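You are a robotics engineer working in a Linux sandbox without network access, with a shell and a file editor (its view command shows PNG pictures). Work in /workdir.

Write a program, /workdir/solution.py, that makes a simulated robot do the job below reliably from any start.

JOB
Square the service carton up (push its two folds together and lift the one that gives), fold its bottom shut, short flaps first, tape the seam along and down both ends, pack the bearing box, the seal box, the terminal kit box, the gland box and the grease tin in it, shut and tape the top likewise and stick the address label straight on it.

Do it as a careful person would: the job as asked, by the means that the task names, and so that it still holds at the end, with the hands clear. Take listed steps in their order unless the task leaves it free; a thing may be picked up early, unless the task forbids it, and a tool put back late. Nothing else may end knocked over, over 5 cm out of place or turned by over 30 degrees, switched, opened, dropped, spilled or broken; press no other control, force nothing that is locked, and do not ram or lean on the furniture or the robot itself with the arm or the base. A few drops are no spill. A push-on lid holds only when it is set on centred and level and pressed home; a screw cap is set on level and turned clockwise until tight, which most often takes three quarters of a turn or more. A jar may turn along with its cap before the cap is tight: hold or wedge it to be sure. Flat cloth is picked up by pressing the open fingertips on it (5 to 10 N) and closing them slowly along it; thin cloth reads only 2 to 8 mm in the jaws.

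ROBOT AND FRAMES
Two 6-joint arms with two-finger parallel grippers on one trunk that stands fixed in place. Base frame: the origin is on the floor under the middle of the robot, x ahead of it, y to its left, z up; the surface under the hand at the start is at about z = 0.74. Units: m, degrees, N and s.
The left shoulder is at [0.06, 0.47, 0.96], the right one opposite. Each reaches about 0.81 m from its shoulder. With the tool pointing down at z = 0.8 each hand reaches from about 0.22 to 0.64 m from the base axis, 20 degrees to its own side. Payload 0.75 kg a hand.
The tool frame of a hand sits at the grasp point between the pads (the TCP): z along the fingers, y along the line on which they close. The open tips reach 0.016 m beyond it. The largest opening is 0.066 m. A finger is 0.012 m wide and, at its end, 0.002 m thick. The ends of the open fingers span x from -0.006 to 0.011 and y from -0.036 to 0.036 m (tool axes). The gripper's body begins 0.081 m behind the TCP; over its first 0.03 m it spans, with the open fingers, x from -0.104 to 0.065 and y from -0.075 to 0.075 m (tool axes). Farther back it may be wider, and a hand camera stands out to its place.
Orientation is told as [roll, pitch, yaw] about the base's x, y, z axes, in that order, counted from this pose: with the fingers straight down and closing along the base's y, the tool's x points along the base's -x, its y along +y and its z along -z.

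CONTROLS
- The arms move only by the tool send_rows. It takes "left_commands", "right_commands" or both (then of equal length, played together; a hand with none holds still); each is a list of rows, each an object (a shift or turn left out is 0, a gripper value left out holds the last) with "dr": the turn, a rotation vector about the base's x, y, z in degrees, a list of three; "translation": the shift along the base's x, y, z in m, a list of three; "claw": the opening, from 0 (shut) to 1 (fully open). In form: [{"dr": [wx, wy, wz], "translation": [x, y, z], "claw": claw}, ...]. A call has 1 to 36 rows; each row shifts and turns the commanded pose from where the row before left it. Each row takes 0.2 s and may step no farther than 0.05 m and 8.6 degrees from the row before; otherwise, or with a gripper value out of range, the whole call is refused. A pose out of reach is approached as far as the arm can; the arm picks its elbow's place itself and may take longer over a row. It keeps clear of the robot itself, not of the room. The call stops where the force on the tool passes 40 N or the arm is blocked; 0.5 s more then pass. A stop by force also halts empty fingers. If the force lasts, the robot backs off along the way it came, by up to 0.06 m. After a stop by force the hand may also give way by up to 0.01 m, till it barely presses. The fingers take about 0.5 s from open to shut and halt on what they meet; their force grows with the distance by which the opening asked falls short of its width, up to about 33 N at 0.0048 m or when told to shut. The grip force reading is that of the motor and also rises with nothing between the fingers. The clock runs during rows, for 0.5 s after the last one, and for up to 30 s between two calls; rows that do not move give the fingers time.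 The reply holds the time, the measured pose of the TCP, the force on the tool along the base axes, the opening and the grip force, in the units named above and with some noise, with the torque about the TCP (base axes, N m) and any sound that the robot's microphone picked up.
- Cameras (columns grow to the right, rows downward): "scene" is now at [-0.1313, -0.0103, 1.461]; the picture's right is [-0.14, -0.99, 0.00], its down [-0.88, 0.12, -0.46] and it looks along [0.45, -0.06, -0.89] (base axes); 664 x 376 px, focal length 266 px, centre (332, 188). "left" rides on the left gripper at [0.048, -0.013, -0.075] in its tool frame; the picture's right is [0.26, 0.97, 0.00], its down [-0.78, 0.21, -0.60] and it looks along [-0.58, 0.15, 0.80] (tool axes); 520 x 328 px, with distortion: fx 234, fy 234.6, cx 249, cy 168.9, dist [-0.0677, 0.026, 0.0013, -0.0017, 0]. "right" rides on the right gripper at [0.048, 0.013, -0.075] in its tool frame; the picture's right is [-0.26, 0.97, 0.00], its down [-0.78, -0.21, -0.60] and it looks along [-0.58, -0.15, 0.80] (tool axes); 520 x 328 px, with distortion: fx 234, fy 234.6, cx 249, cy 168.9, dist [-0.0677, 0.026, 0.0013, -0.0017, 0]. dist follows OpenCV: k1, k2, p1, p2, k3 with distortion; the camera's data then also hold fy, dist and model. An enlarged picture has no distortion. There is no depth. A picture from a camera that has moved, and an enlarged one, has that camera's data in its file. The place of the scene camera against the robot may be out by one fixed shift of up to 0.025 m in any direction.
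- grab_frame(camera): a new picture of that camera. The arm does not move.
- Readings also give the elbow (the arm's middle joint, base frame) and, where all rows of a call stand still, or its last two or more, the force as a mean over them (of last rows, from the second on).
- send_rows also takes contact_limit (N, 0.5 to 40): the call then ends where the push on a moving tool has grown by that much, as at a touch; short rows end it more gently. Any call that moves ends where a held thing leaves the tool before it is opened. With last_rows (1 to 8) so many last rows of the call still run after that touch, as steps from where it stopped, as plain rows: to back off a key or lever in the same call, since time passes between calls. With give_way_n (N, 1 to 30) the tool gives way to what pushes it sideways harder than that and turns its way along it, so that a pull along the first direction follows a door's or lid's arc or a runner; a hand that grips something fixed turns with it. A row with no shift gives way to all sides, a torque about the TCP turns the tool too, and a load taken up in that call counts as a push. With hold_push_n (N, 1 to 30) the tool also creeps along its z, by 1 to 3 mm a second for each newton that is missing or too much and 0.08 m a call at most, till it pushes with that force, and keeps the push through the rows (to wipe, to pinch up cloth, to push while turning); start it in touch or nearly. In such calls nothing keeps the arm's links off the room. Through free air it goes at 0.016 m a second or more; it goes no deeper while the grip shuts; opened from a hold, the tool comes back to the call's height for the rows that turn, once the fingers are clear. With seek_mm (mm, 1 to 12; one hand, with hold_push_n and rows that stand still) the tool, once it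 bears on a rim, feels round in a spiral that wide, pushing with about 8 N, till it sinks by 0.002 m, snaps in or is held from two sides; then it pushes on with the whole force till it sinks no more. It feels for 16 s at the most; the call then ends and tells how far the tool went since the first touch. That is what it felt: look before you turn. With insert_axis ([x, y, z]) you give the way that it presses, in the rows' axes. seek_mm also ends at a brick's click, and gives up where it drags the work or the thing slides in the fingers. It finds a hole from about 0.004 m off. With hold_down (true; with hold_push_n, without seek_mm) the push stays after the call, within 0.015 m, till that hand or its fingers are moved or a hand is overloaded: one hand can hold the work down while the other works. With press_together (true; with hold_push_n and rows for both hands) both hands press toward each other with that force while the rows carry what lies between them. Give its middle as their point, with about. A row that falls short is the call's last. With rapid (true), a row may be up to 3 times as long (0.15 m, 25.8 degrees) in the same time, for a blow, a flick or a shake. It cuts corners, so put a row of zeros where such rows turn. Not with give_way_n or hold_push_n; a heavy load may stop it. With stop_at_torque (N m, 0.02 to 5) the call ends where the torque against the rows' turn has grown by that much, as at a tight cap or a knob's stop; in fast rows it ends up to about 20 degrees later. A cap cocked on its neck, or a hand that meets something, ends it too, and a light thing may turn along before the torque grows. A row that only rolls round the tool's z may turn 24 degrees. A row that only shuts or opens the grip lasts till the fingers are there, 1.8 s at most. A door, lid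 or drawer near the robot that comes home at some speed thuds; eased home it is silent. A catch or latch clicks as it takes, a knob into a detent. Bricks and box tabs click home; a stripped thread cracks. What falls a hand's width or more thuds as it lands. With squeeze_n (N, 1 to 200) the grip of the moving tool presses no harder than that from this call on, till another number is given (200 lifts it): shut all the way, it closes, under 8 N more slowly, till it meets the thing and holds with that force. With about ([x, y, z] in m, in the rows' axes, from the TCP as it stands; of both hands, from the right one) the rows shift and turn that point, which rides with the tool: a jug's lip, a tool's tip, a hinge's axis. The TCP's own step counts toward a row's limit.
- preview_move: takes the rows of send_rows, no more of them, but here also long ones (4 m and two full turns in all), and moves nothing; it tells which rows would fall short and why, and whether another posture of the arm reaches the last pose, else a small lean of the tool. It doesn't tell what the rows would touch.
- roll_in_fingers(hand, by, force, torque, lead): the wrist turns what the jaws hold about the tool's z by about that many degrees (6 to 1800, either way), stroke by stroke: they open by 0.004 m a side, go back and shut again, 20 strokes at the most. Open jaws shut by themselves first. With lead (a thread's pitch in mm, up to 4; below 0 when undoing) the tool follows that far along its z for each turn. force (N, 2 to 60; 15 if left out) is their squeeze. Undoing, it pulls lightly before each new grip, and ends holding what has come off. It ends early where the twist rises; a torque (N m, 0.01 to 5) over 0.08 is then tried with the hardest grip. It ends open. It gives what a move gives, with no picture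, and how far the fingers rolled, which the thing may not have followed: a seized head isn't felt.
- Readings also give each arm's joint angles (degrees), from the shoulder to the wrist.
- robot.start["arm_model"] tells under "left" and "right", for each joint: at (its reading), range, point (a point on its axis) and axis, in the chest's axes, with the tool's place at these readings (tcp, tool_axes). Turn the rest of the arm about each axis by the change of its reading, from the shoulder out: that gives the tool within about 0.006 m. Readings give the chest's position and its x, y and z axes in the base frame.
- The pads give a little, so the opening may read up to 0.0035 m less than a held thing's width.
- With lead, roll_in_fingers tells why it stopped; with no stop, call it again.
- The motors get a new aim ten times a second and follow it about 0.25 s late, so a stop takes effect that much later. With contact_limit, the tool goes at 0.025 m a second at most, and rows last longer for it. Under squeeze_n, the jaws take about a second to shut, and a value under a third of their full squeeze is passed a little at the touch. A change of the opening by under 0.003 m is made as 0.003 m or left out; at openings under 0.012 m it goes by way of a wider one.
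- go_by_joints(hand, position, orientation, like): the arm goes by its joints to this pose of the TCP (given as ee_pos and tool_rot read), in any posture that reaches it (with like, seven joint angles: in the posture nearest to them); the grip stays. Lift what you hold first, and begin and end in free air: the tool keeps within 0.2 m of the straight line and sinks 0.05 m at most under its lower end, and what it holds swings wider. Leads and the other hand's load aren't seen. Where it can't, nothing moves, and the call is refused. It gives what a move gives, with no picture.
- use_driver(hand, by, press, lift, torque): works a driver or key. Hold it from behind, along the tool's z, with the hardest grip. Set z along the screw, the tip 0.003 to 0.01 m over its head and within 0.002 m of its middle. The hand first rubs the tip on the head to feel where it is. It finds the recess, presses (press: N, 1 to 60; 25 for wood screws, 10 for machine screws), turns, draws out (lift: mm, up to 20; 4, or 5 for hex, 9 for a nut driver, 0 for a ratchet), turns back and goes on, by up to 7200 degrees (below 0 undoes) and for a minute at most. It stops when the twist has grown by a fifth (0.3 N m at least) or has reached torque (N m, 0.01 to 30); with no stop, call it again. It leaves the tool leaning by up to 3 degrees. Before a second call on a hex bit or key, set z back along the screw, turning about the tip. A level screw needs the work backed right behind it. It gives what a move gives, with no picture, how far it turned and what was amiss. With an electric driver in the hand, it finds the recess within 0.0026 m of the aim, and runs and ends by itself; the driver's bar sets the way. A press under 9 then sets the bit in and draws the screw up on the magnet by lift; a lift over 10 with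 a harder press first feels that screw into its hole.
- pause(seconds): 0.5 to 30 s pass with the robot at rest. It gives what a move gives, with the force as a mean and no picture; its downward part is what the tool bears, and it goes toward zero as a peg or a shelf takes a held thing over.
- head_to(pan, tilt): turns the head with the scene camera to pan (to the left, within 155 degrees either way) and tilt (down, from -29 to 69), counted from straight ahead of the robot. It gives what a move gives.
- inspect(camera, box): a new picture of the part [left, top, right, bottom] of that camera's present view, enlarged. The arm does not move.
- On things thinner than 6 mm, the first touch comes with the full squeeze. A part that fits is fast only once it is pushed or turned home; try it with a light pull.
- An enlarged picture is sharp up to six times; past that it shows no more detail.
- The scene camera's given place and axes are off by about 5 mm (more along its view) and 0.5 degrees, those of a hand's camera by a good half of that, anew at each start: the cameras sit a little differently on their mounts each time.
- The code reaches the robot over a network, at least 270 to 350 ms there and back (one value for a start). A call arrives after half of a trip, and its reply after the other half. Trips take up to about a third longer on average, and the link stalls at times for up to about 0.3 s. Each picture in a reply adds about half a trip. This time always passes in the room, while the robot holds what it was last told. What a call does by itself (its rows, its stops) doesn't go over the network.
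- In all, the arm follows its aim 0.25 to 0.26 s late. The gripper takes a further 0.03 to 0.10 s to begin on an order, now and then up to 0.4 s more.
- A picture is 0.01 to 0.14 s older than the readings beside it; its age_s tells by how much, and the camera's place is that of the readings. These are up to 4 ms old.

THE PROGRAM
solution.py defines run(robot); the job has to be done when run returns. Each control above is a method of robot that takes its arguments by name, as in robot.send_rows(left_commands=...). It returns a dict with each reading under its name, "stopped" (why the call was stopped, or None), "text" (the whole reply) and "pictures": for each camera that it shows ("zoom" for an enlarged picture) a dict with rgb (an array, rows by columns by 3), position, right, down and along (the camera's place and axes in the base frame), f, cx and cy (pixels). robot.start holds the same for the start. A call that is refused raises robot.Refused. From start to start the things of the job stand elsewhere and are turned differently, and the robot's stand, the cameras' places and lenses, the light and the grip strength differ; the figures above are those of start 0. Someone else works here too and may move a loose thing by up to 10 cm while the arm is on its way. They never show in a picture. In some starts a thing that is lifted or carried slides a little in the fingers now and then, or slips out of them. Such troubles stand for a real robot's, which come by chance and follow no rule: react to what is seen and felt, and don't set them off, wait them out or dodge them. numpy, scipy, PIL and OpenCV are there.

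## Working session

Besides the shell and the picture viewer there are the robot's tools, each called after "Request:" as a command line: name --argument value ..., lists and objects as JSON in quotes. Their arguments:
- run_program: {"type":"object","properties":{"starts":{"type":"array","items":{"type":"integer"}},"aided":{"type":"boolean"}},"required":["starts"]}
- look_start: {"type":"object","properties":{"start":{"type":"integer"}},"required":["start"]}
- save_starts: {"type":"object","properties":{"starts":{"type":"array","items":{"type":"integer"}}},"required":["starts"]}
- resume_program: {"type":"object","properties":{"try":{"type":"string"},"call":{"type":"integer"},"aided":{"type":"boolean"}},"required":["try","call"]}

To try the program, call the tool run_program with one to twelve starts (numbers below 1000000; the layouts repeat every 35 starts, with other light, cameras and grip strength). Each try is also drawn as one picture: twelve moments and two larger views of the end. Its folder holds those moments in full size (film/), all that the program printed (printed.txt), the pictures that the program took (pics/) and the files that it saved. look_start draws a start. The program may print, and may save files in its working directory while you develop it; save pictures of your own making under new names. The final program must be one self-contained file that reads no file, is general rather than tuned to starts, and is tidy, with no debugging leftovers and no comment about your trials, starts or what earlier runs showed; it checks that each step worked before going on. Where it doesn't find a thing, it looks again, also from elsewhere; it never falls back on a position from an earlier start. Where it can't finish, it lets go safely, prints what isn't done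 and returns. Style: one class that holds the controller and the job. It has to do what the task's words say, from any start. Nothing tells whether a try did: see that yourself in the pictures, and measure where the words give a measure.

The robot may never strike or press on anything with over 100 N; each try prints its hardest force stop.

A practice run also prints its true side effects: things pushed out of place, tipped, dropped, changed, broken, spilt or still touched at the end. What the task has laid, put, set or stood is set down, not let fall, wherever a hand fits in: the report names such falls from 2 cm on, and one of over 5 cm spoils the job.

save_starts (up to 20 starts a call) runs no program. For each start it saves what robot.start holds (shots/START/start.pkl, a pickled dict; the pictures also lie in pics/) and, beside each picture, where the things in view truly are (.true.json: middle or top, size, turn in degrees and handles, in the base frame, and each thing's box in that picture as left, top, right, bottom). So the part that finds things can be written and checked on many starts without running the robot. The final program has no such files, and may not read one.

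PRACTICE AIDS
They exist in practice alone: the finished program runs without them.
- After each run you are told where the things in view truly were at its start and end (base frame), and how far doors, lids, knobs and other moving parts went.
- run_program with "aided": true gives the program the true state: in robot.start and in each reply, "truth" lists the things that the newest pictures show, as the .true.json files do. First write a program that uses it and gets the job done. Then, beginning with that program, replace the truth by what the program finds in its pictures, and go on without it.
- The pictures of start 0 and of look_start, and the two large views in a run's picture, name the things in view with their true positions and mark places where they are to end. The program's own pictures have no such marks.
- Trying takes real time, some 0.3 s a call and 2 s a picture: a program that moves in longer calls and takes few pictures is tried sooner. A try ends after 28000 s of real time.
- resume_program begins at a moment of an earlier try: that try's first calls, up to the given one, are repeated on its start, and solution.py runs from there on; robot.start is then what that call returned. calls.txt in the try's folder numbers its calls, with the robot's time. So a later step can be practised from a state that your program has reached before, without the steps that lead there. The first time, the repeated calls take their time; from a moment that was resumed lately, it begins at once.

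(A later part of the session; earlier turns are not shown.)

View /workdir/runs/105_start5/film.png

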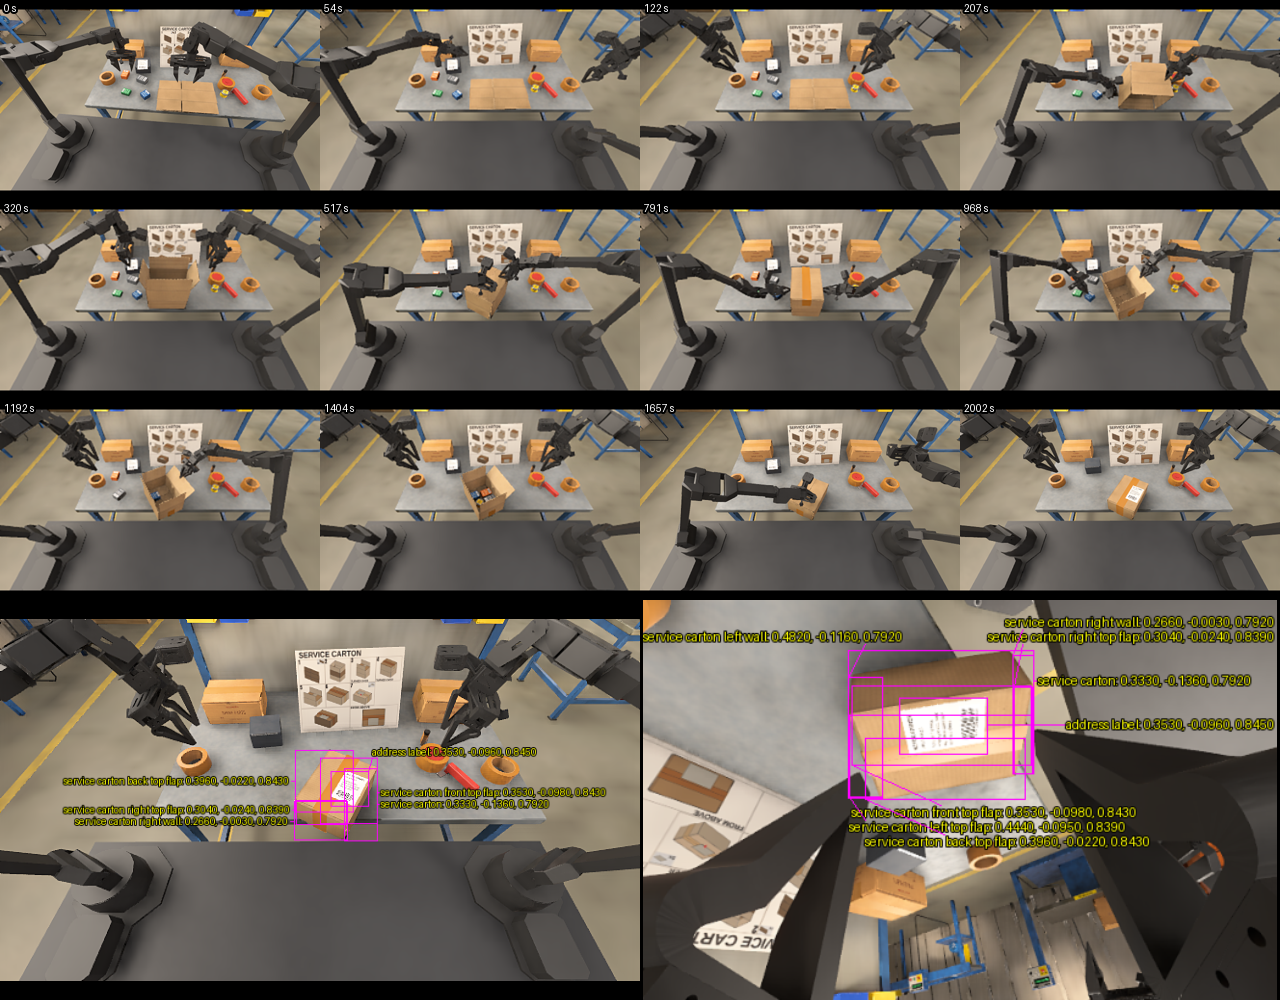

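```bash
cd /workdir && wc -l src/*.py && ls runs | tail -10
```

```text
   412 src/00_head.py
   192 src/10_arms.py
   193 src/20_eyes.py
   425 src/30_erect.py
   164 src/40_tape.py
   330 src/50_pack.py
    21 src/60_close.py
    99 src/70_label.py
    68 src/90_run.py
  1904 total
100_start7
101_start7
102_start7
103_start7
104_start1
104_start10
104_start3
104_start4
104_start5
105_start5
```

```bash
cd /workdir && cat src/50_pack.py
```

```text
    # ---- Turning over and packing ----

    def lay_on_end(self):
        """Pinches the carton between one fingertip of each hand, turns it straight and rolls it onto its far end."""
        def pinching(place, height, roll, gap=0., push=13.):
            turn = rz(place[2])
            return [at(spot(place, height) + turn @ Y * SIDE[hand] * (.089 + gap),
                       turn @ spin(Y * roll) @ aim(-90 * SIDE[hand], 52, -90 * SIDE[hand]),
                       turn @ Y * -SIDE[hand] * push * (gap == 0), vec(0, -SIDE[hand] * OPENING / 2, .016)) for hand in HANDS]

        def both(*stages, **options):
            self.move(*map(list, zip(*(pinching(*stage) for stage in stages))), **options)

        def carry(end, first, last):
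            start, middle = self.carton, .1235      # standing or lying, the height of its centre of mass
            top = middle + .01 + (last - first) * .0006
            self.travel(*pinching(start, .23, first, .03), claw=1)
            both((start, middle, first, .02), speed=.1)
            self.settle(*HANDS)
            both((start, middle, first, 0, 0), (start, middle, first), rows=4, speed=.04)
            both((start, top, first), (end, top, first), speed=.06, turning=20)
            self.note('lifted')  #dev
            both(*((end, top, roll) for roll in np.linspace(first, last, 10)), turning=20)
            both((end, middle + .012, last), speed=.06)
            both((end, middle - .003, last), speed=.02)
            self.note('down')  #dev
            both((end, middle, last, 0, 0), (end, middle + .005, last, .02), (end, .23, last * .5, .03), rows=3, speed=.1)
            self.carton = end

        def cost(y):
            poses = [pose for x, roll in zip(xs, (-48, 42)) for pose in pinching(vec(x, y, 0), .12, roll, .02)]
            return self.crowding(swept(poses, OPENING), .015) + abs(y - SITE[1]) / 5

        xs = self.site[0], max(.41, self.edge + .13)
        y = min(np.arange(-.08, .011, .01), key=cost)
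        carry(vec(xs[0], y, 0), 0, 0)
        carry(vec(xs[1], y, 0), -48, 42)
        self.carton = self.carton + (-.028, 0, -90)
        self.find_carton(lambda _: lying_carton(ON_ITS_END), [], [])

    def stand_on_bottom(self):
        self.tip_up(ON_ITS_END, vec(max(self.site[0] - .01, self.edge + .09), self.site[1], -90), 68, .025, 30)
        self.carton, self.rim = self.carton * (1, 1, 0), RIM_ON_BOTTOM
        self.find_standing(0, -10, 8)

    def by_flap(self, hand, angle=0., radius=.059, press=0.):
        """The waypoint from which a hand grips the long top flap on its side."""
        rotation = spin(X * SIDE[hand] * angle) @ aim(0, 20 * (hand == LEFT))
        return shifted(self.on_flap(Y * SIDE[hand], angle, rotation, radius, 0, aside=X * -.02 * SIDE[hand]), force=-Z * press)

    def grip_long_flaps(self, *hands):
        def by_flaps(radius, lift=0.):
            return {hand: shifted(self.by_flap(hand, angles[hand], radius), Z * abs(angles[hand]) * lift) for hand in hands}

        angles = {LEFT: self.flaps[3], RIGHT: self.flaps[2]}
        self.travel(**by_flaps(.12, .001), claw=.6)
        self.move(**by_flaps(.12))
        self.settle(*hands)
        self.move(**by_flaps(.059), speed=.06)
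        self.settle(*hands)
        self.grip(0, *hands)
        self.note('gripped', self.opening(LEFT), self.opening(RIGHT))  #dev
        return angles

    def take_long_flaps(self):
        angles = self.grip_long_flaps(*HANDS)
        self.move(*([self.by_flap(hand, angles[hand] * share) for share in (2 / 3, 1 / 3, 0)] for hand in HANDS), turning=20)

    def slide_to(self, place):
        start = self.carton
        stages = []
        for share in np.linspace(0, 1, 9)[1:]:
            self.carton = start + (place - start) * share
            stages.append([self.by_flap(hand) for hand in HANDS])
        self.move(*map(list, zip(*stages)), speed=.04, turning=15)
        self.note('slid')  #dev

    def bend_front_flap(self, angles, seconds):
        self.move(self.by_flap(LEFT, press=4), [self.by_flap(RIGHT, angle) for angle in angles], turning=20)
        self.call('pause', seconds=seconds)
        self.note('bent')  #dev

    def leave_long_flaps(self, front=0, hands=HANDS):
        angles = {LEFT: 0, RIGHT: front}
        self.move(**{hand: self.by_flap(hand, angles[hand]) for hand in hands}, turning=20)
        self.grip(.6, *hands)
        self.move(**{hand: self.by_flap(hand, angles[hand], .12) for hand in hands}, speed=.1)
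        self.shift(**{hand: Z * abs(angles[hand]) * .001 for hand in hands})

    def packing_place(self):
        """Where the left hand reaches all of the carton's floor."""
        return vec(self.site[0], -.01, 25)

    def open_front_flap(self):
        """Slides the carton to where it is packed, and bends the front flap out of the left hand's way.

        The right hand keeps its hold on that flap, to steady the carton.
        """
        for hand in HANDS:
            self.survey(hand, [])
        outline = block(np.linspace(-.124, .124, 9), np.linspace(-.13, .089, 8), [0])
        place = self.free_places(self.packing_place(), outline, .025, self.obstacles.values(),
                                 self.site[0] + np.arange(0, .03, .01), np.arange(-.06, .07, .01))[0]
        self.log('packing site', place)  #dev
        self.take_long_flaps()
        self.slide_to(place)
        self.bend_front_flap(np.arange(0, -76, -15), 10)
        self.bend_front_flap([AJAR], 1)
        self.leave_long_flaps(hands=[LEFT])
        self.settle(RIGHT)

    def above(self, hand, waypoint, height=.97):
        """Over a waypoint, high enough to clear the carton, and as much nearer to the shoulder as that takes."""
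        raised = shifted(waypoint, Z * max(0, height - lowest(waypoint)))
        inward = unit((shoulder(hand) - raised[0]) * (1, 1, 0))
        return next(pose for pose in (shifted(raised, inward * step / 100) for step in range(40)) if stretch(hand, pose) < .55)

    def in_the_way(self, item):
        return [obstacle for name, obstacle in self.obstacles.items() if name != item.name] + [self.bulk()]

    def grasp_pose(self, item, place, grasp, back=0.):
        heading = rz(place[2] + grasp.turn)
        return at(spot(place, item.size[2] - .016 - abs(grasp.roll) * .0001) + heading @ X * grasp.slide,
                  heading @ rz(grasp.skew) @ spin(X * grasp.roll) @ aim(0, grasp.lean), offset=TIP + Z * back)

    def best_grasp(self, hand, item, place, leans, askew=False):
        """The reachable grasp with most room for the hand, and that room."""
        obstacles, points = self.in_the_way(item), hand_points(item.size[0] + .01)
        turns = range(90, 450, 15 if item is TIN else 90 if item is BEARINGS else 180)
        options = [(-1, 0, None)]
        for grasp in map(Grasp._make, product(turns, leans, *[(-20, 0, 20) if askew else [0]] * 2, (-.012, 0, .012) if askew else [0])):
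            poses = [self.grasp_pose(item, place, grasp, back) for back in (0, .045)]
            way = poses + [self.above(hand, poses[1])]
            if all(self.reachable(hand, pose) for pose in way) and np.ptp([self.joints(hand, pose) for pose in way], 0).max() < 80:
                cloud = np.concatenate([pose[0] + points @ pose[1].T for pose in poses])
                room = min(clearance(cloud, obstacles), cloud[:, 2].min() - BENCH, .01)
                strain = (abs(grasp.lean - leans[0]) / 2 + abs(grasp.skew) + 2 * abs(grasp.roll) + abs(grasp.slide) * 1000
                          + abs(self.joints(hand, poses[0])[5]) / 30)
                options.append((room - strain / 10000, room, grasp))
        return max(options)[1:]

    def packing_grasp(self, hand, item, place):
        return self.best_grasp(hand, item, place, item.lean + vec(0, -4, 4, 8))

    def pick_up(self, hand, item, grasp):
        place, width = self.places[item.name], item.size[0]
        hover = self.grasp_pose(item, place, grasp, .045)
        self.travel(**{hand: self.above(hand, hover)}, claw=1)
        self.move(**{hand: hover}, rest=3)
        place, match = self.locate_print(self.look(hand), item, place)
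        self.log('over', item.name, grasp, place, match, self.thing(item.name))  #dev
        if match < .7:
            raise Trouble(f'the {item.name} is not where it was')
        self.working_point[hand] = TIP
        self.move(**{hand: self.grasp_pose(item, place, grasp, .024)}, speed=.06,
                  claw=1 if grasp.skew or grasp.roll else min(1, (width + .012) / OPENING))
        self.settle(hand)
        self.move(**{hand: self.grasp_pose(item, place, grasp)}, speed=.04)
        if self.lag(hand)[2] < -.005:
            raise Trouble(f'the fingers do not get down beside the {item.name}')
        self.settle(hand, rounds=1)
        self.grip(0, hand)
        self.note('gripped', self.opening(hand), at=spot(place), radius=.1)  #dev
        if not -.006 < self.opening(hand) - width < (.009 if grasp.skew or grasp.roll else .004):
            raise Trouble(f'the {item.name} is not in the fingers')
        grasp = grasp._replace(skew=grasp.skew * (self.opening(hand) > width + .003))
        point, rotation = self.grasp_pose(item, place, grasp)[:2]
        self.in_hand = (spot(place, item.size[2]) - point) @ rotation, rotation.T @ rz(place[2])
        self.load[hand] = 1, ZERO
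        self.shift(**{hand: Z * .05}, speed=.06)
        self.move(**{hand: self.above(hand, self.goal[hand])})
        return grasp

    def measure_held(self, hand, item):
        """Sees how the item sits in the fingers."""
        view, (point, rotation), (origin, axes) = self.look(hand), self.pose(hand), self.in_hand

        def held(values):
            return values[:3] + spin(values[3:]) @ origin, spin(values[3:]) @ axes

        values, match = fit_print(view, item, lambda values: (point + rotation @ held(values)[0], rotation @ held(values)[1]),
                                  vec(.004, .002, .003, 4, 6, 3))
        self.log('held', values, match, self.opening(hand), self.thing(item.name))  #dev
        if match > .7:
            self.in_hand = held(values)
        elif self.opening(hand) < item.size[0] - .01:
            raise Trouble(f'the {item.name} has slipped out of the fingers')

    def set_down(self, hand, item, routes, floor=0.):
        """Lowers the item from the end of one route after another until it reaches the floor, and lets go of it."""
        for route in routes:
            self.move(**{hand: route}, speed=.08)
            self.settle(hand)
            self.feel(hand, step=.005, most=.08)
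            point, rotation = self.pose(hand)
            height = (point + rotation @ self.middle_in_hand(item))[2] - item.size[2] / 2 - BENCH
            self.log('rests at', height)  #dev
            if height < floor + .011:
                break
        if self.opening(hand) < item.size[0] - .01:
            raise Trouble(f'the {item.name} has slipped out of the fingers')
        self.load[hand] = 0, ZERO
        self.grip(min(1, (item.size[0] + .01) / OPENING), hand)
        self.note('set', at=self.goal[hand][0], radius=.12)  #dev

    def middle_in_hand(self, item):
        return self.in_hand[0] - self.in_hand[1][:, 2] * item.size[2] / 2

    def put_aside(self, hand, item):
        """Moves an item to a place where it is out of the way and easy to take."""
        room, grasp = self.best_grasp(hand, item, self.places[item.name], (20, 10, 0, 30, 40, 50), True)
        if room < -.012:
            raise Trouble(f'the hand cannot get at the {item.name}')
        reserved = [(self.site, vec(2, 2, 1) * SWEEP, SWEEP)]
        if self.lies_flat():
            reserved.append((moved(self.carton, .085, self.push_line), vec(.52, .02, .1)))
        if hand == RIGHT:
            reserved.append((moved(self.packing_place(), y=-.05), vec(.28, .25, .1)))
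        if GUN.name in self.obstacles:
            reserved.append((moved(self.obstacles[GUN.name][0], -.045, -.09), vec(.2, .2, .1)))
        wanted = vec(.42, .28, 0) if hand == LEFT else vec(self.edge + .07, -.33, 0)
        places = self.free_places(wanted, drum(0, 0, np.hypot(*item.size[:2]) / 2, [0]), .04, self.in_the_way(item) + reserved,
                                  np.arange(self.edge + .055, .53, .02), np.arange(.12, .6, .02) * SIDE[hand])
        for least, place, turn in product((.009, .004), places[:120], (-90, -120, -60, -150)):
            place[2] = bearing(spot(place) - shoulder(hand)) + turn
            room_there, release = self.best_grasp(hand, item, place, [grasp.lean])
            if release and room_there > min(room, .01) - .005 and self.packing_grasp(hand, item, place)[0] > least:
                break
        else:
            raise Trouble(f'there is no place for the {item.name}')
        self.log('aside', item.name, self.places[item.name], place, grasp, release)  #dev
        grasp = self.pick_up(hand, item, grasp)
        rotation = self.grasp_pose(item, place, release._replace(skew=grasp.skew, roll=grasp.roll / 2))[1]
        over = at(spot(place, item.size[2] + .025), rotation, offset=self.in_hand[0])
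        self.travel(**{hand: self.above(hand, over)})
        self.set_down(hand, item, [[over]])
        self.move(**{hand: [shifted(self.goal[hand], Z * .04), self.above(hand, over)]})

    def fetch(self, hand, item):
        """Picks an item up with the fingers leaning as they have to in the carton, after moving it if that takes more room."""
        for attempt in range(7):
            self.survey(hand, [item])
            room, grasp = self.packing_grasp(hand, item, self.places[item.name])
            self.log('room', room, grasp)  #dev
            try:
                if room < .003 * (attempt == 0) or attempt == 3:
                    self.put_aside(hand, item)
                    continue
                self.find_standing(0, (AJAR, 0), 8, [LEFT] if hand == LEFT else HANDS)
                self.pick_up(hand, item, grasp)
                return self.measure_held(hand, item)
            except Trouble as trouble:
                self.log('TROUBLE in fetch', trouble)  #dev
                self.withdraw(hand)
        raise Trouble(f'the {item.name} cannot be picked up')

    def pack(self, hand, item, u, w, heading=-90):
        """Puts an item level on the carton's floor, with the fingers set so that the hand fits in, and gives the way out."""
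        def over(height, inward=0., more_lean=0., along=0.):
            return self.on_carton(vec(u + along, w - np.sign(w) * inward, FLOOR + item.size[2] / 2 + height),
                                  aim(heading, level + more_lean), offset=self.middle_in_hand(item))

        level = item.lean
        if hand == LEFT and self.opening(RIGHT) > .02:
            self.find_standing(0, (AJAR, 0), 8)
            self.grip_long_flaps(RIGHT)
        self.fetch(hand, item)
        top = self.above(hand, over(.1, .012, 8))
        self.travel(**{hand: top}, rest=3)
        self.measure_held(hand, item)
        level = np.clip(np.degrees(np.arctan2(*-self.in_hand[1][::2, 2])), item.lean - 5, item.lean + 5)
        routes = [[over(.15, .012, 5), over(.1, .012), over(.055, .012), over(.045)]]
        routes += [[over(.045), over(.045, inward, 0, along)] for inward, along in ((.006, 0), (-.005, 0), (0, -.006), (0, .006))]
        self.set_down(hand, item, routes, FLOOR)
        del self.obstacles[item.name]
        return [over(.045), over(.1, .012), over(.15, .012, 5), top]

    def check_packed(self, item, u, w):
        """Looks into the carton whether the item lies flat in its place."""
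        self.travel(facing(LEFT, *placed([vec((-.03, .1, .31), (-.01, -.05, 0))], self.carton)[0]), claw=1, rest=3)
        place, match = self.search_print(self.look(LEFT), item._replace(size=item.size + Z * FLOOR), moved(self.carton, u, w), (.06, .06))
        self.log('packed', item.name, match and (spot(place) - spot(self.carton)) @ rz(self.carton[2]), match and wrap(place[2] - self.carton[2], 90), match, self.thing(item.name))  #dev
        if match < .6:
            return self.packed.append(item.name)  #dev
            raise Trouble(f'the {item.name} does not lie in its place')
        self.packed.append(item.name)

    def pack_bearings(self):
        """They go to the back, to leave room in front, and the hand can only push them there."""
        def tips(w, height, lean):
            return self.on_carton(vec(.042, w, height), aim(-90, lean))

        self.pack(LEFT, BEARINGS, .042, -.022)
        self.shift(left=Z * .031, speed=.06)
        self.move(tips(-.066, .058, 25), claw=0, speed=.06)
        self.settle(LEFT)
        self.move([tips(-.066, .027, 25), tips(-.03, .027, 16), tips(-.002, .027, 7)], speed=.03)
        self.note('pushed', self.thing(BEARINGS.name), radius=.12)  #dev
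        self.move([tips(-.035, .04, 17), tips(-.04, .15, 22), self.above(LEFT, tips(-.04, .15, 28))], speed=.08)
        self.check_packed(BEARINGS, .042, .036)

    def pack_seals(self):
        """They are low enough for the short flap to pass over them, so the back of a finger pushes them to the end."""
        def tips(u, height, push=0.):
            return self.on_carton(vec(u, -.042, height), aim(-90, 20), -X * push)

        way_out = self.pack(LEFT, SEALS, -.028, -.036)
        self.shift(left=Z * .029, speed=.06)
        self.move(tips(.036, .046), claw=1, speed=.06)
        self.settle(LEFT)
        self.move([tips(.036, .02), tips(-.03, .022, 1), tips(-.037, .022, 2)], speed=.03)
        self.note('pushed', self.thing(SEALS.name), radius=.12)  #dev
        self.move([tips(-.02, .04)] + way_out, speed=.08)
        self.check_packed(SEALS, -.093, -.04)

    def pack_terminals(self):
        self.move(self.pack(LEFT, TERMINALS, -.02, -.036), speed=.08)
        self.check_packed(TERMINALS, -.02, -.036)

    def pack_glands(self):
        self.move(self.pack(LEFT, GLANDS, .042, -.04), speed=.08)
        self.check_packed(GLANDS, .042, -.04)

    def pack_tin(self):
        if self.opening(RIGHT) < .02:
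            self.leave_long_flaps(AJAR, [RIGHT])
        self.move(right=self.pack(RIGHT, TIN, -.021, .041, 110), speed=.08)
        self.park(RIGHT)
        self.check_packed(TIN, -.021, .041)
```

```bash
cd /workdir && cat src/20_eyes.py
```

```text
    # ---- The cameras ----

    def snap(self, camera, box=None):
        """A picture without distortion, with the camera's pose as it reads."""
        reply = self.call('inspect', camera=camera, box=box) if box else self.call('grab_frame', camera=camera)
        picture, = reply['pictures'].values()
        view = dict(camera=camera, rgb=picture['rgb'].astype('f4'), eye=vec(picture['position']),
                    axes=np.c_[picture['right'], picture['down'], picture['along']],
                    focal=vec(picture['f'], picture.get('fy', picture['f'])), centre=vec(picture['cx'], picture['cy']))
        if picture.get('dist') is not None:
            lens = np.r_[np.c_[np.diag(view['focal']), view['centre']], [Z]]
            maps = cv2.initUndistortRectifyMap(lens, vec(picture['dist']), None, lens, view['rgb'].shape[1::-1], cv2.CV_32F)
            view['rgb'] = sample(view['rgb'], np.dstack(maps))
        if camera in HANDS:
            point, rotation = self.read_pose(camera)
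            view.update(joints=inverse(camera, (point, rotation), self.bend[camera]),
                        eye=(view['eye'] - point) @ rotation, axes=rotation.T @ view['axes'])
        return view

    def corrected(self, view):
        camera = view['camera']
        point, rotation = self.true_pose(camera, view['joints']) if camera in HANDS else (ZERO, np.eye(3))
        shift, turn = self.error[camera][2:4] if camera in HANDS else self.error[camera]
        return dict(view, eye=point + rotation @ (view['eye'] + shift), axes=rotation @ spin(turn) @ view['axes'])

    def look(self, camera):
        return self.corrected(self.snap(camera))

    def zoom_box(self, point, radius):
        """The part of the scene camera's view that holds a ball of this radius."""
        view = self.corrected(self.overview)
        size = vec(view['rgb'].shape[1::-1])
        half = size * np.clip(radius * view['focal'][1] / np.linalg.norm(point - view['eye']) / size[1], 1 / 12, .5)
        middle = np.clip(project(view, point), half, size - half)
        return np.r_[middle - half, middle + half].round().astype(int).tolist()

    def zoom(self, point, radius):
        return self.corrected(self.snap('scene', self.zoom_box(point, radius)))

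    def search(self, view, shape, likeness, around, half_size, yaws, cell=.003):
        """The place near `around` at which a shape best covers the pixels of its colour, and how well (up to 1)."""
        height = max(part[:, 2].max() for part in shape)
        xs, ys = (middle + np.arange(-half, half, cell) for middle, half in zip(around, half_size))
        ground = np.dstack([*np.meshgrid(xs, ys, indexing='ij'), np.full((len(xs), len(ys)), BENCH + height)])
        score = np.nan_to_num(likeness(self.balanced(view, sample(view['rgb'], project(view, ground))))).astype('f4')
        half, best = int(max(np.abs(part).max() for part in shape) * 1.3 / cell) + 12, (-1, None)
        for yaw in yaws:
            rays = np.concatenate(placed(shape, (*around[:2], yaw))) - view['eye']
            hits = view['eye'] + rays * (BENCH + height - view['eye'][2]) / rays[:, 2:]
            inside = silhouette((hits[:, :2] - around[:2])[:, ::-1] / cell + half, shape, (2 * half + 1,) * 2)[0]
            border = cv2.dilate(inside, np.ones((7, 7))) - inside
            match = cv2.filter2D(score, -1, inside / inside.sum() - border / border.sum(), borderType=cv2.BORDER_CONSTANT)
            i, j = np.unravel_index(match.argmax(), match.shape)
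            best = max(best, (match[i, j], (xs[i], ys[j], yaw)))
        return vec(best[1]), best[0]

    def balanced(self, view, colours):
        """Colours as multiples of the bench's."""
        seen = sample(view['rgb'], project(view, block(np.arange(.32, .62, .01), np.arange(-.5, .5, .01), [BENCH])))
        seen = seen[seen.max(1) > np.nanmedian(seen.max(1)) / 2]
        tinge = np.ptp(seen, axis=1) / seen.max(1)
        return colours / np.median(seen[tinge <= np.percentile(tinge, 40)], 0)

    def search_print(self, view, item, around, half_size, cell=.002):
        """The place near `around` at which an item's colour and print show best, and how well (up to 1)."""
        xs, ys = (middle + np.arange(-half, half, cell) for middle, half in zip(around, half_size))
        ground = block(xs, ys, [BENCH + item.size[2]]).reshape(len(xs), len(ys), 3)
        colours = np.nan_to_num(self.balanced(view, sample(view['rgb'], project(view, ground))))
        seen, like = colours @ item.tint, item.likeness(colours).astype(float)
        span = np.arange(-(half := int(np.hypot(*item.size[:2]) / 2 / cell)), half + 1) * cell
        candidates = []
        for yaw in range(0, 360, 6):
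            points = block(span, span, [0]).reshape(len(span), -1, 3) @ rz(yaw)
            top = np.all(np.abs(points) < item.size * .47, axis=2)
            top, shades = top / top.sum(), print_shades(item, points)
            own = top * (shades > .5 if item.marks is not BOX_PRINT else shades < .1)
            shades -= (shades * top).sum()
            spread = cv2.filter2D(seen ** 2, -1, top) - cv2.filter2D(seen, -1, top) ** 2 + .002
            match = (cv2.filter2D(seen, -1, shades * top) / np.sqrt(spread * (shades ** 2 * top).sum())
                     * np.minimum(cv2.filter2D(like, -1, own / own.sum()) * 1.4, 1))
            i, j = np.unravel_index(match.argmax(), match.shape)
            candidates.append((match[i, j], xs[i], ys[j], yaw))
        fits = [self.locate_print(view, item, vec(place)) for match, *place in sorted(candidates)[-6:] if match > .5]
        return max(fits, key=lambda fit: fit[1], default=(None, 0))

    def locate_print(self, view, item, place):
        change, match = fit_print(view, item, lambda values: (spot(place + values, item.size[2]), rz(place[2] + values[2])),
                                  vec(.004, .004, 4))
        return place + change, match

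    def locate(self, shape, guess, views, tint=WARM, reach=20, doubt=(.02, .02, 5)):
        place = fit_outline(lambda values: (placed(shape, values), views), vec(guess), vec(doubt), tint, reach)
        return place, max(confirmed(view, placed(shape, place), tint) for view in views)

    def find(self, thing):
        """A thing's place, from the scene camera; None if it is not seen."""
        place, match = self.search(self.look('scene'), thing.patch, thing.likeness, vec(.47, 0), (.33, .7), thing.yaws)
        view = self.zoom(placed([np.concatenate(thing.outline)], place)[0].mean(0), .17)
        place, share = self.locate(thing.outline, place, [view], thing.tint)
        self.drawn(thing.name, [view], placed(thing.outline, place), place, match, share)  #dev
        return place if match > .3 and share > .4 else None

    def side_views(self, hand):
        """Pictures of a hand's side of the bench: first from the head, then from the hand."""
        self.park(hand)
        yield self.zoom(vec(.46, .3 * SIDE[hand], BENCH), .3)
        for x, y in ((.33, .15), (.58, .12), (.58, .42), (.33, .45)):
            target = vec(x, y * SIDE[hand], BENCH)
            self.travel(**{hand: facing(hand, vec(x / 2 + .14, (y / 2 + .2) * SIDE[hand], 1.1), target)}, rest=3)
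            yield self.look(hand)
        self.park(hand)

    def survey(self, hand, wanted):
        """Notes where the things still on a hand's side are, and looks on until the wanted items are among them."""
        items = [item for item in GOODS[hand] + [LABEL] * (hand == LEFT) if item.name not in self.packed]
        around, found = vec(.47, .3 * SIDE[hand], 0), {}
        for count, view in enumerate(self.side_views(hand)):
            for item in items:
                place, match = (None, 0) if item.name in found else self.search_print(view, item, around, (.28, .34))
                if match > .78:
                    found[item.name] = place
                    self.obstacles[item.name] = ((moved(place, y=.015), FEEDER) if item is LABEL else
                                                 (place, item.size, item.size[0] / 2 * (item is TIN)))
                self.seen(item.name, match, place)  #dev
            if count == 0:
                self.survey_tools(hand, view)
            if all(item.name in found or item.name in self.packed for item in wanted):
                return self.places.update(found)
        raise Trouble(' and '.join(f'the {item.name}' for item in wanted if item.name not in found) + ' cannot be seen')

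    def survey_tools(self, hand, view):
        place, match = self.search(view, SPARE_ROLL.patch, SPARE_ROLL.likeness, vec(.47, .57 * SIDE[hand] - .05), (.2, .2), [0])
        if match > .4:
            self.obstacles[f'{hand} {SPARE_ROLL.name}'] = place, vec(.108, .108, .048), .054
        if hand == RIGHT and (place := self.find(GUN)) is not None:
            self.obstacles['roll on the gun'] = moved(place, -.105, .06), vec(.11, .11, .058), .055
            self.obstacles[GUN.name] = moved(place, -.142, .02), vec(.31, .05, .055)

    def crowding(self, points, margin):
        """How far things come within this margin of the points; those that have to stay where they are count more."""
        goods = [item.name for hand in HANDS for item in GOODS[hand]]
        return sum(max(0, margin - clearance(points, [obstacle])) * (2 if name in goods else 6)
                   for name, obstacle in self.obstacles.items())

    def free_places(self, wanted, outline, margin, obstacles, xs, ys):
        """Places near the wanted one, those first that keep the outline's points this far from the obstacles."""
        def cost(place):
            gap = clearance(placed([outline], place)[0], obstacles)
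            return np.linalg.norm(place - wanted) + 2 * max(0, margin - gap) + 20 * max(0, .008 - gap)

        return sorted(block(xs, ys, wanted[2:]), key=cost)

    def reach_over(self, hand, thing, waypoint):
        """Brings a hand to `waypoint(place)` over a thing and gives its place, as seen from there."""
        for _ in range(5):
            place = self.find(thing)
            if place is not None:
                self.travel(**{hand: waypoint(place)}, rest=3)
                view = self.look(hand)
                seen, share = self.locate(thing.outline, place, [view], thing.tint, doubt=(.008, .008, 4))
                self.drawn(thing.name, [view], placed(thing.outline, seen), seen, share)  #dev
                if share > .45:
                    return seen
            self.park(hand)
        raise Trouble(f'the {thing.name} is not found')

    def calibration_poses(self, hand, target, count=9):
        """Poses that show the target, with the joints set as differently as may be."""
        poses = [facing(hand, vec(x, target[1] + y * SIDE[hand], z), target, roll)
                 for x, y, z, roll in product((.24, .33, .42, .51), (-.1, .02, .14, .26), (1, 1.1, 1.18), range(0, 360, 45))]
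        poses = [pose for pose in poses if self.reachable(hand, pose, 14) and lowest(pose) > .92
                 and (pose[0] + HULL @ pose[1].T)[:, 0].max() < .6 and np.linalg.norm(pose[0] - target) > .22]
        joints = vec([self.joints(hand, pose) for pose in poses])
        apart = np.linalg.norm((joints[:, None] - joints) * (2, 2, 2, 1, 1.5, .7), axis=2)
        chosen = [np.argmin(np.abs(joints - self.joints(hand, self.goal[hand])).sum(1))]
        while len(chosen) < count:
            chosen.append(apart[chosen].min(0).argmax())
        for i in range(1, count):
            chosen[i:] = sorted(chosen[i:], key=lambda other: apart[chosen[i - 1], other])
        return [poses[i] for i in chosen]

    def fit_errors(self, place, views):
        """Finds the arms' and cameras' errors from pictures of the flat carton."""
        def model(values):
            rows = values.reshape(-1, 3)
            self.error = {LEFT: rows[1:7], RIGHT: rows[7:13], 'scene': rows[13:]}
            return placed(flat_carton(), rows[0]), [self.corrected(view) for view in views]

        guess = np.r_[[place], self.error[LEFT], self.error[RIGHT], self.error['scene']].ravel()
        values = fit_outline(model, guess, np.r_[[(.03, .03, 3)], ARM_DOUBT, ARM_DOUBT, SCENE_DOUBT].ravel(), WARM, 45)
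        shape, views = model(values)
        return values[:3], [confirmed(view, shape, WARM) for view in views]
```

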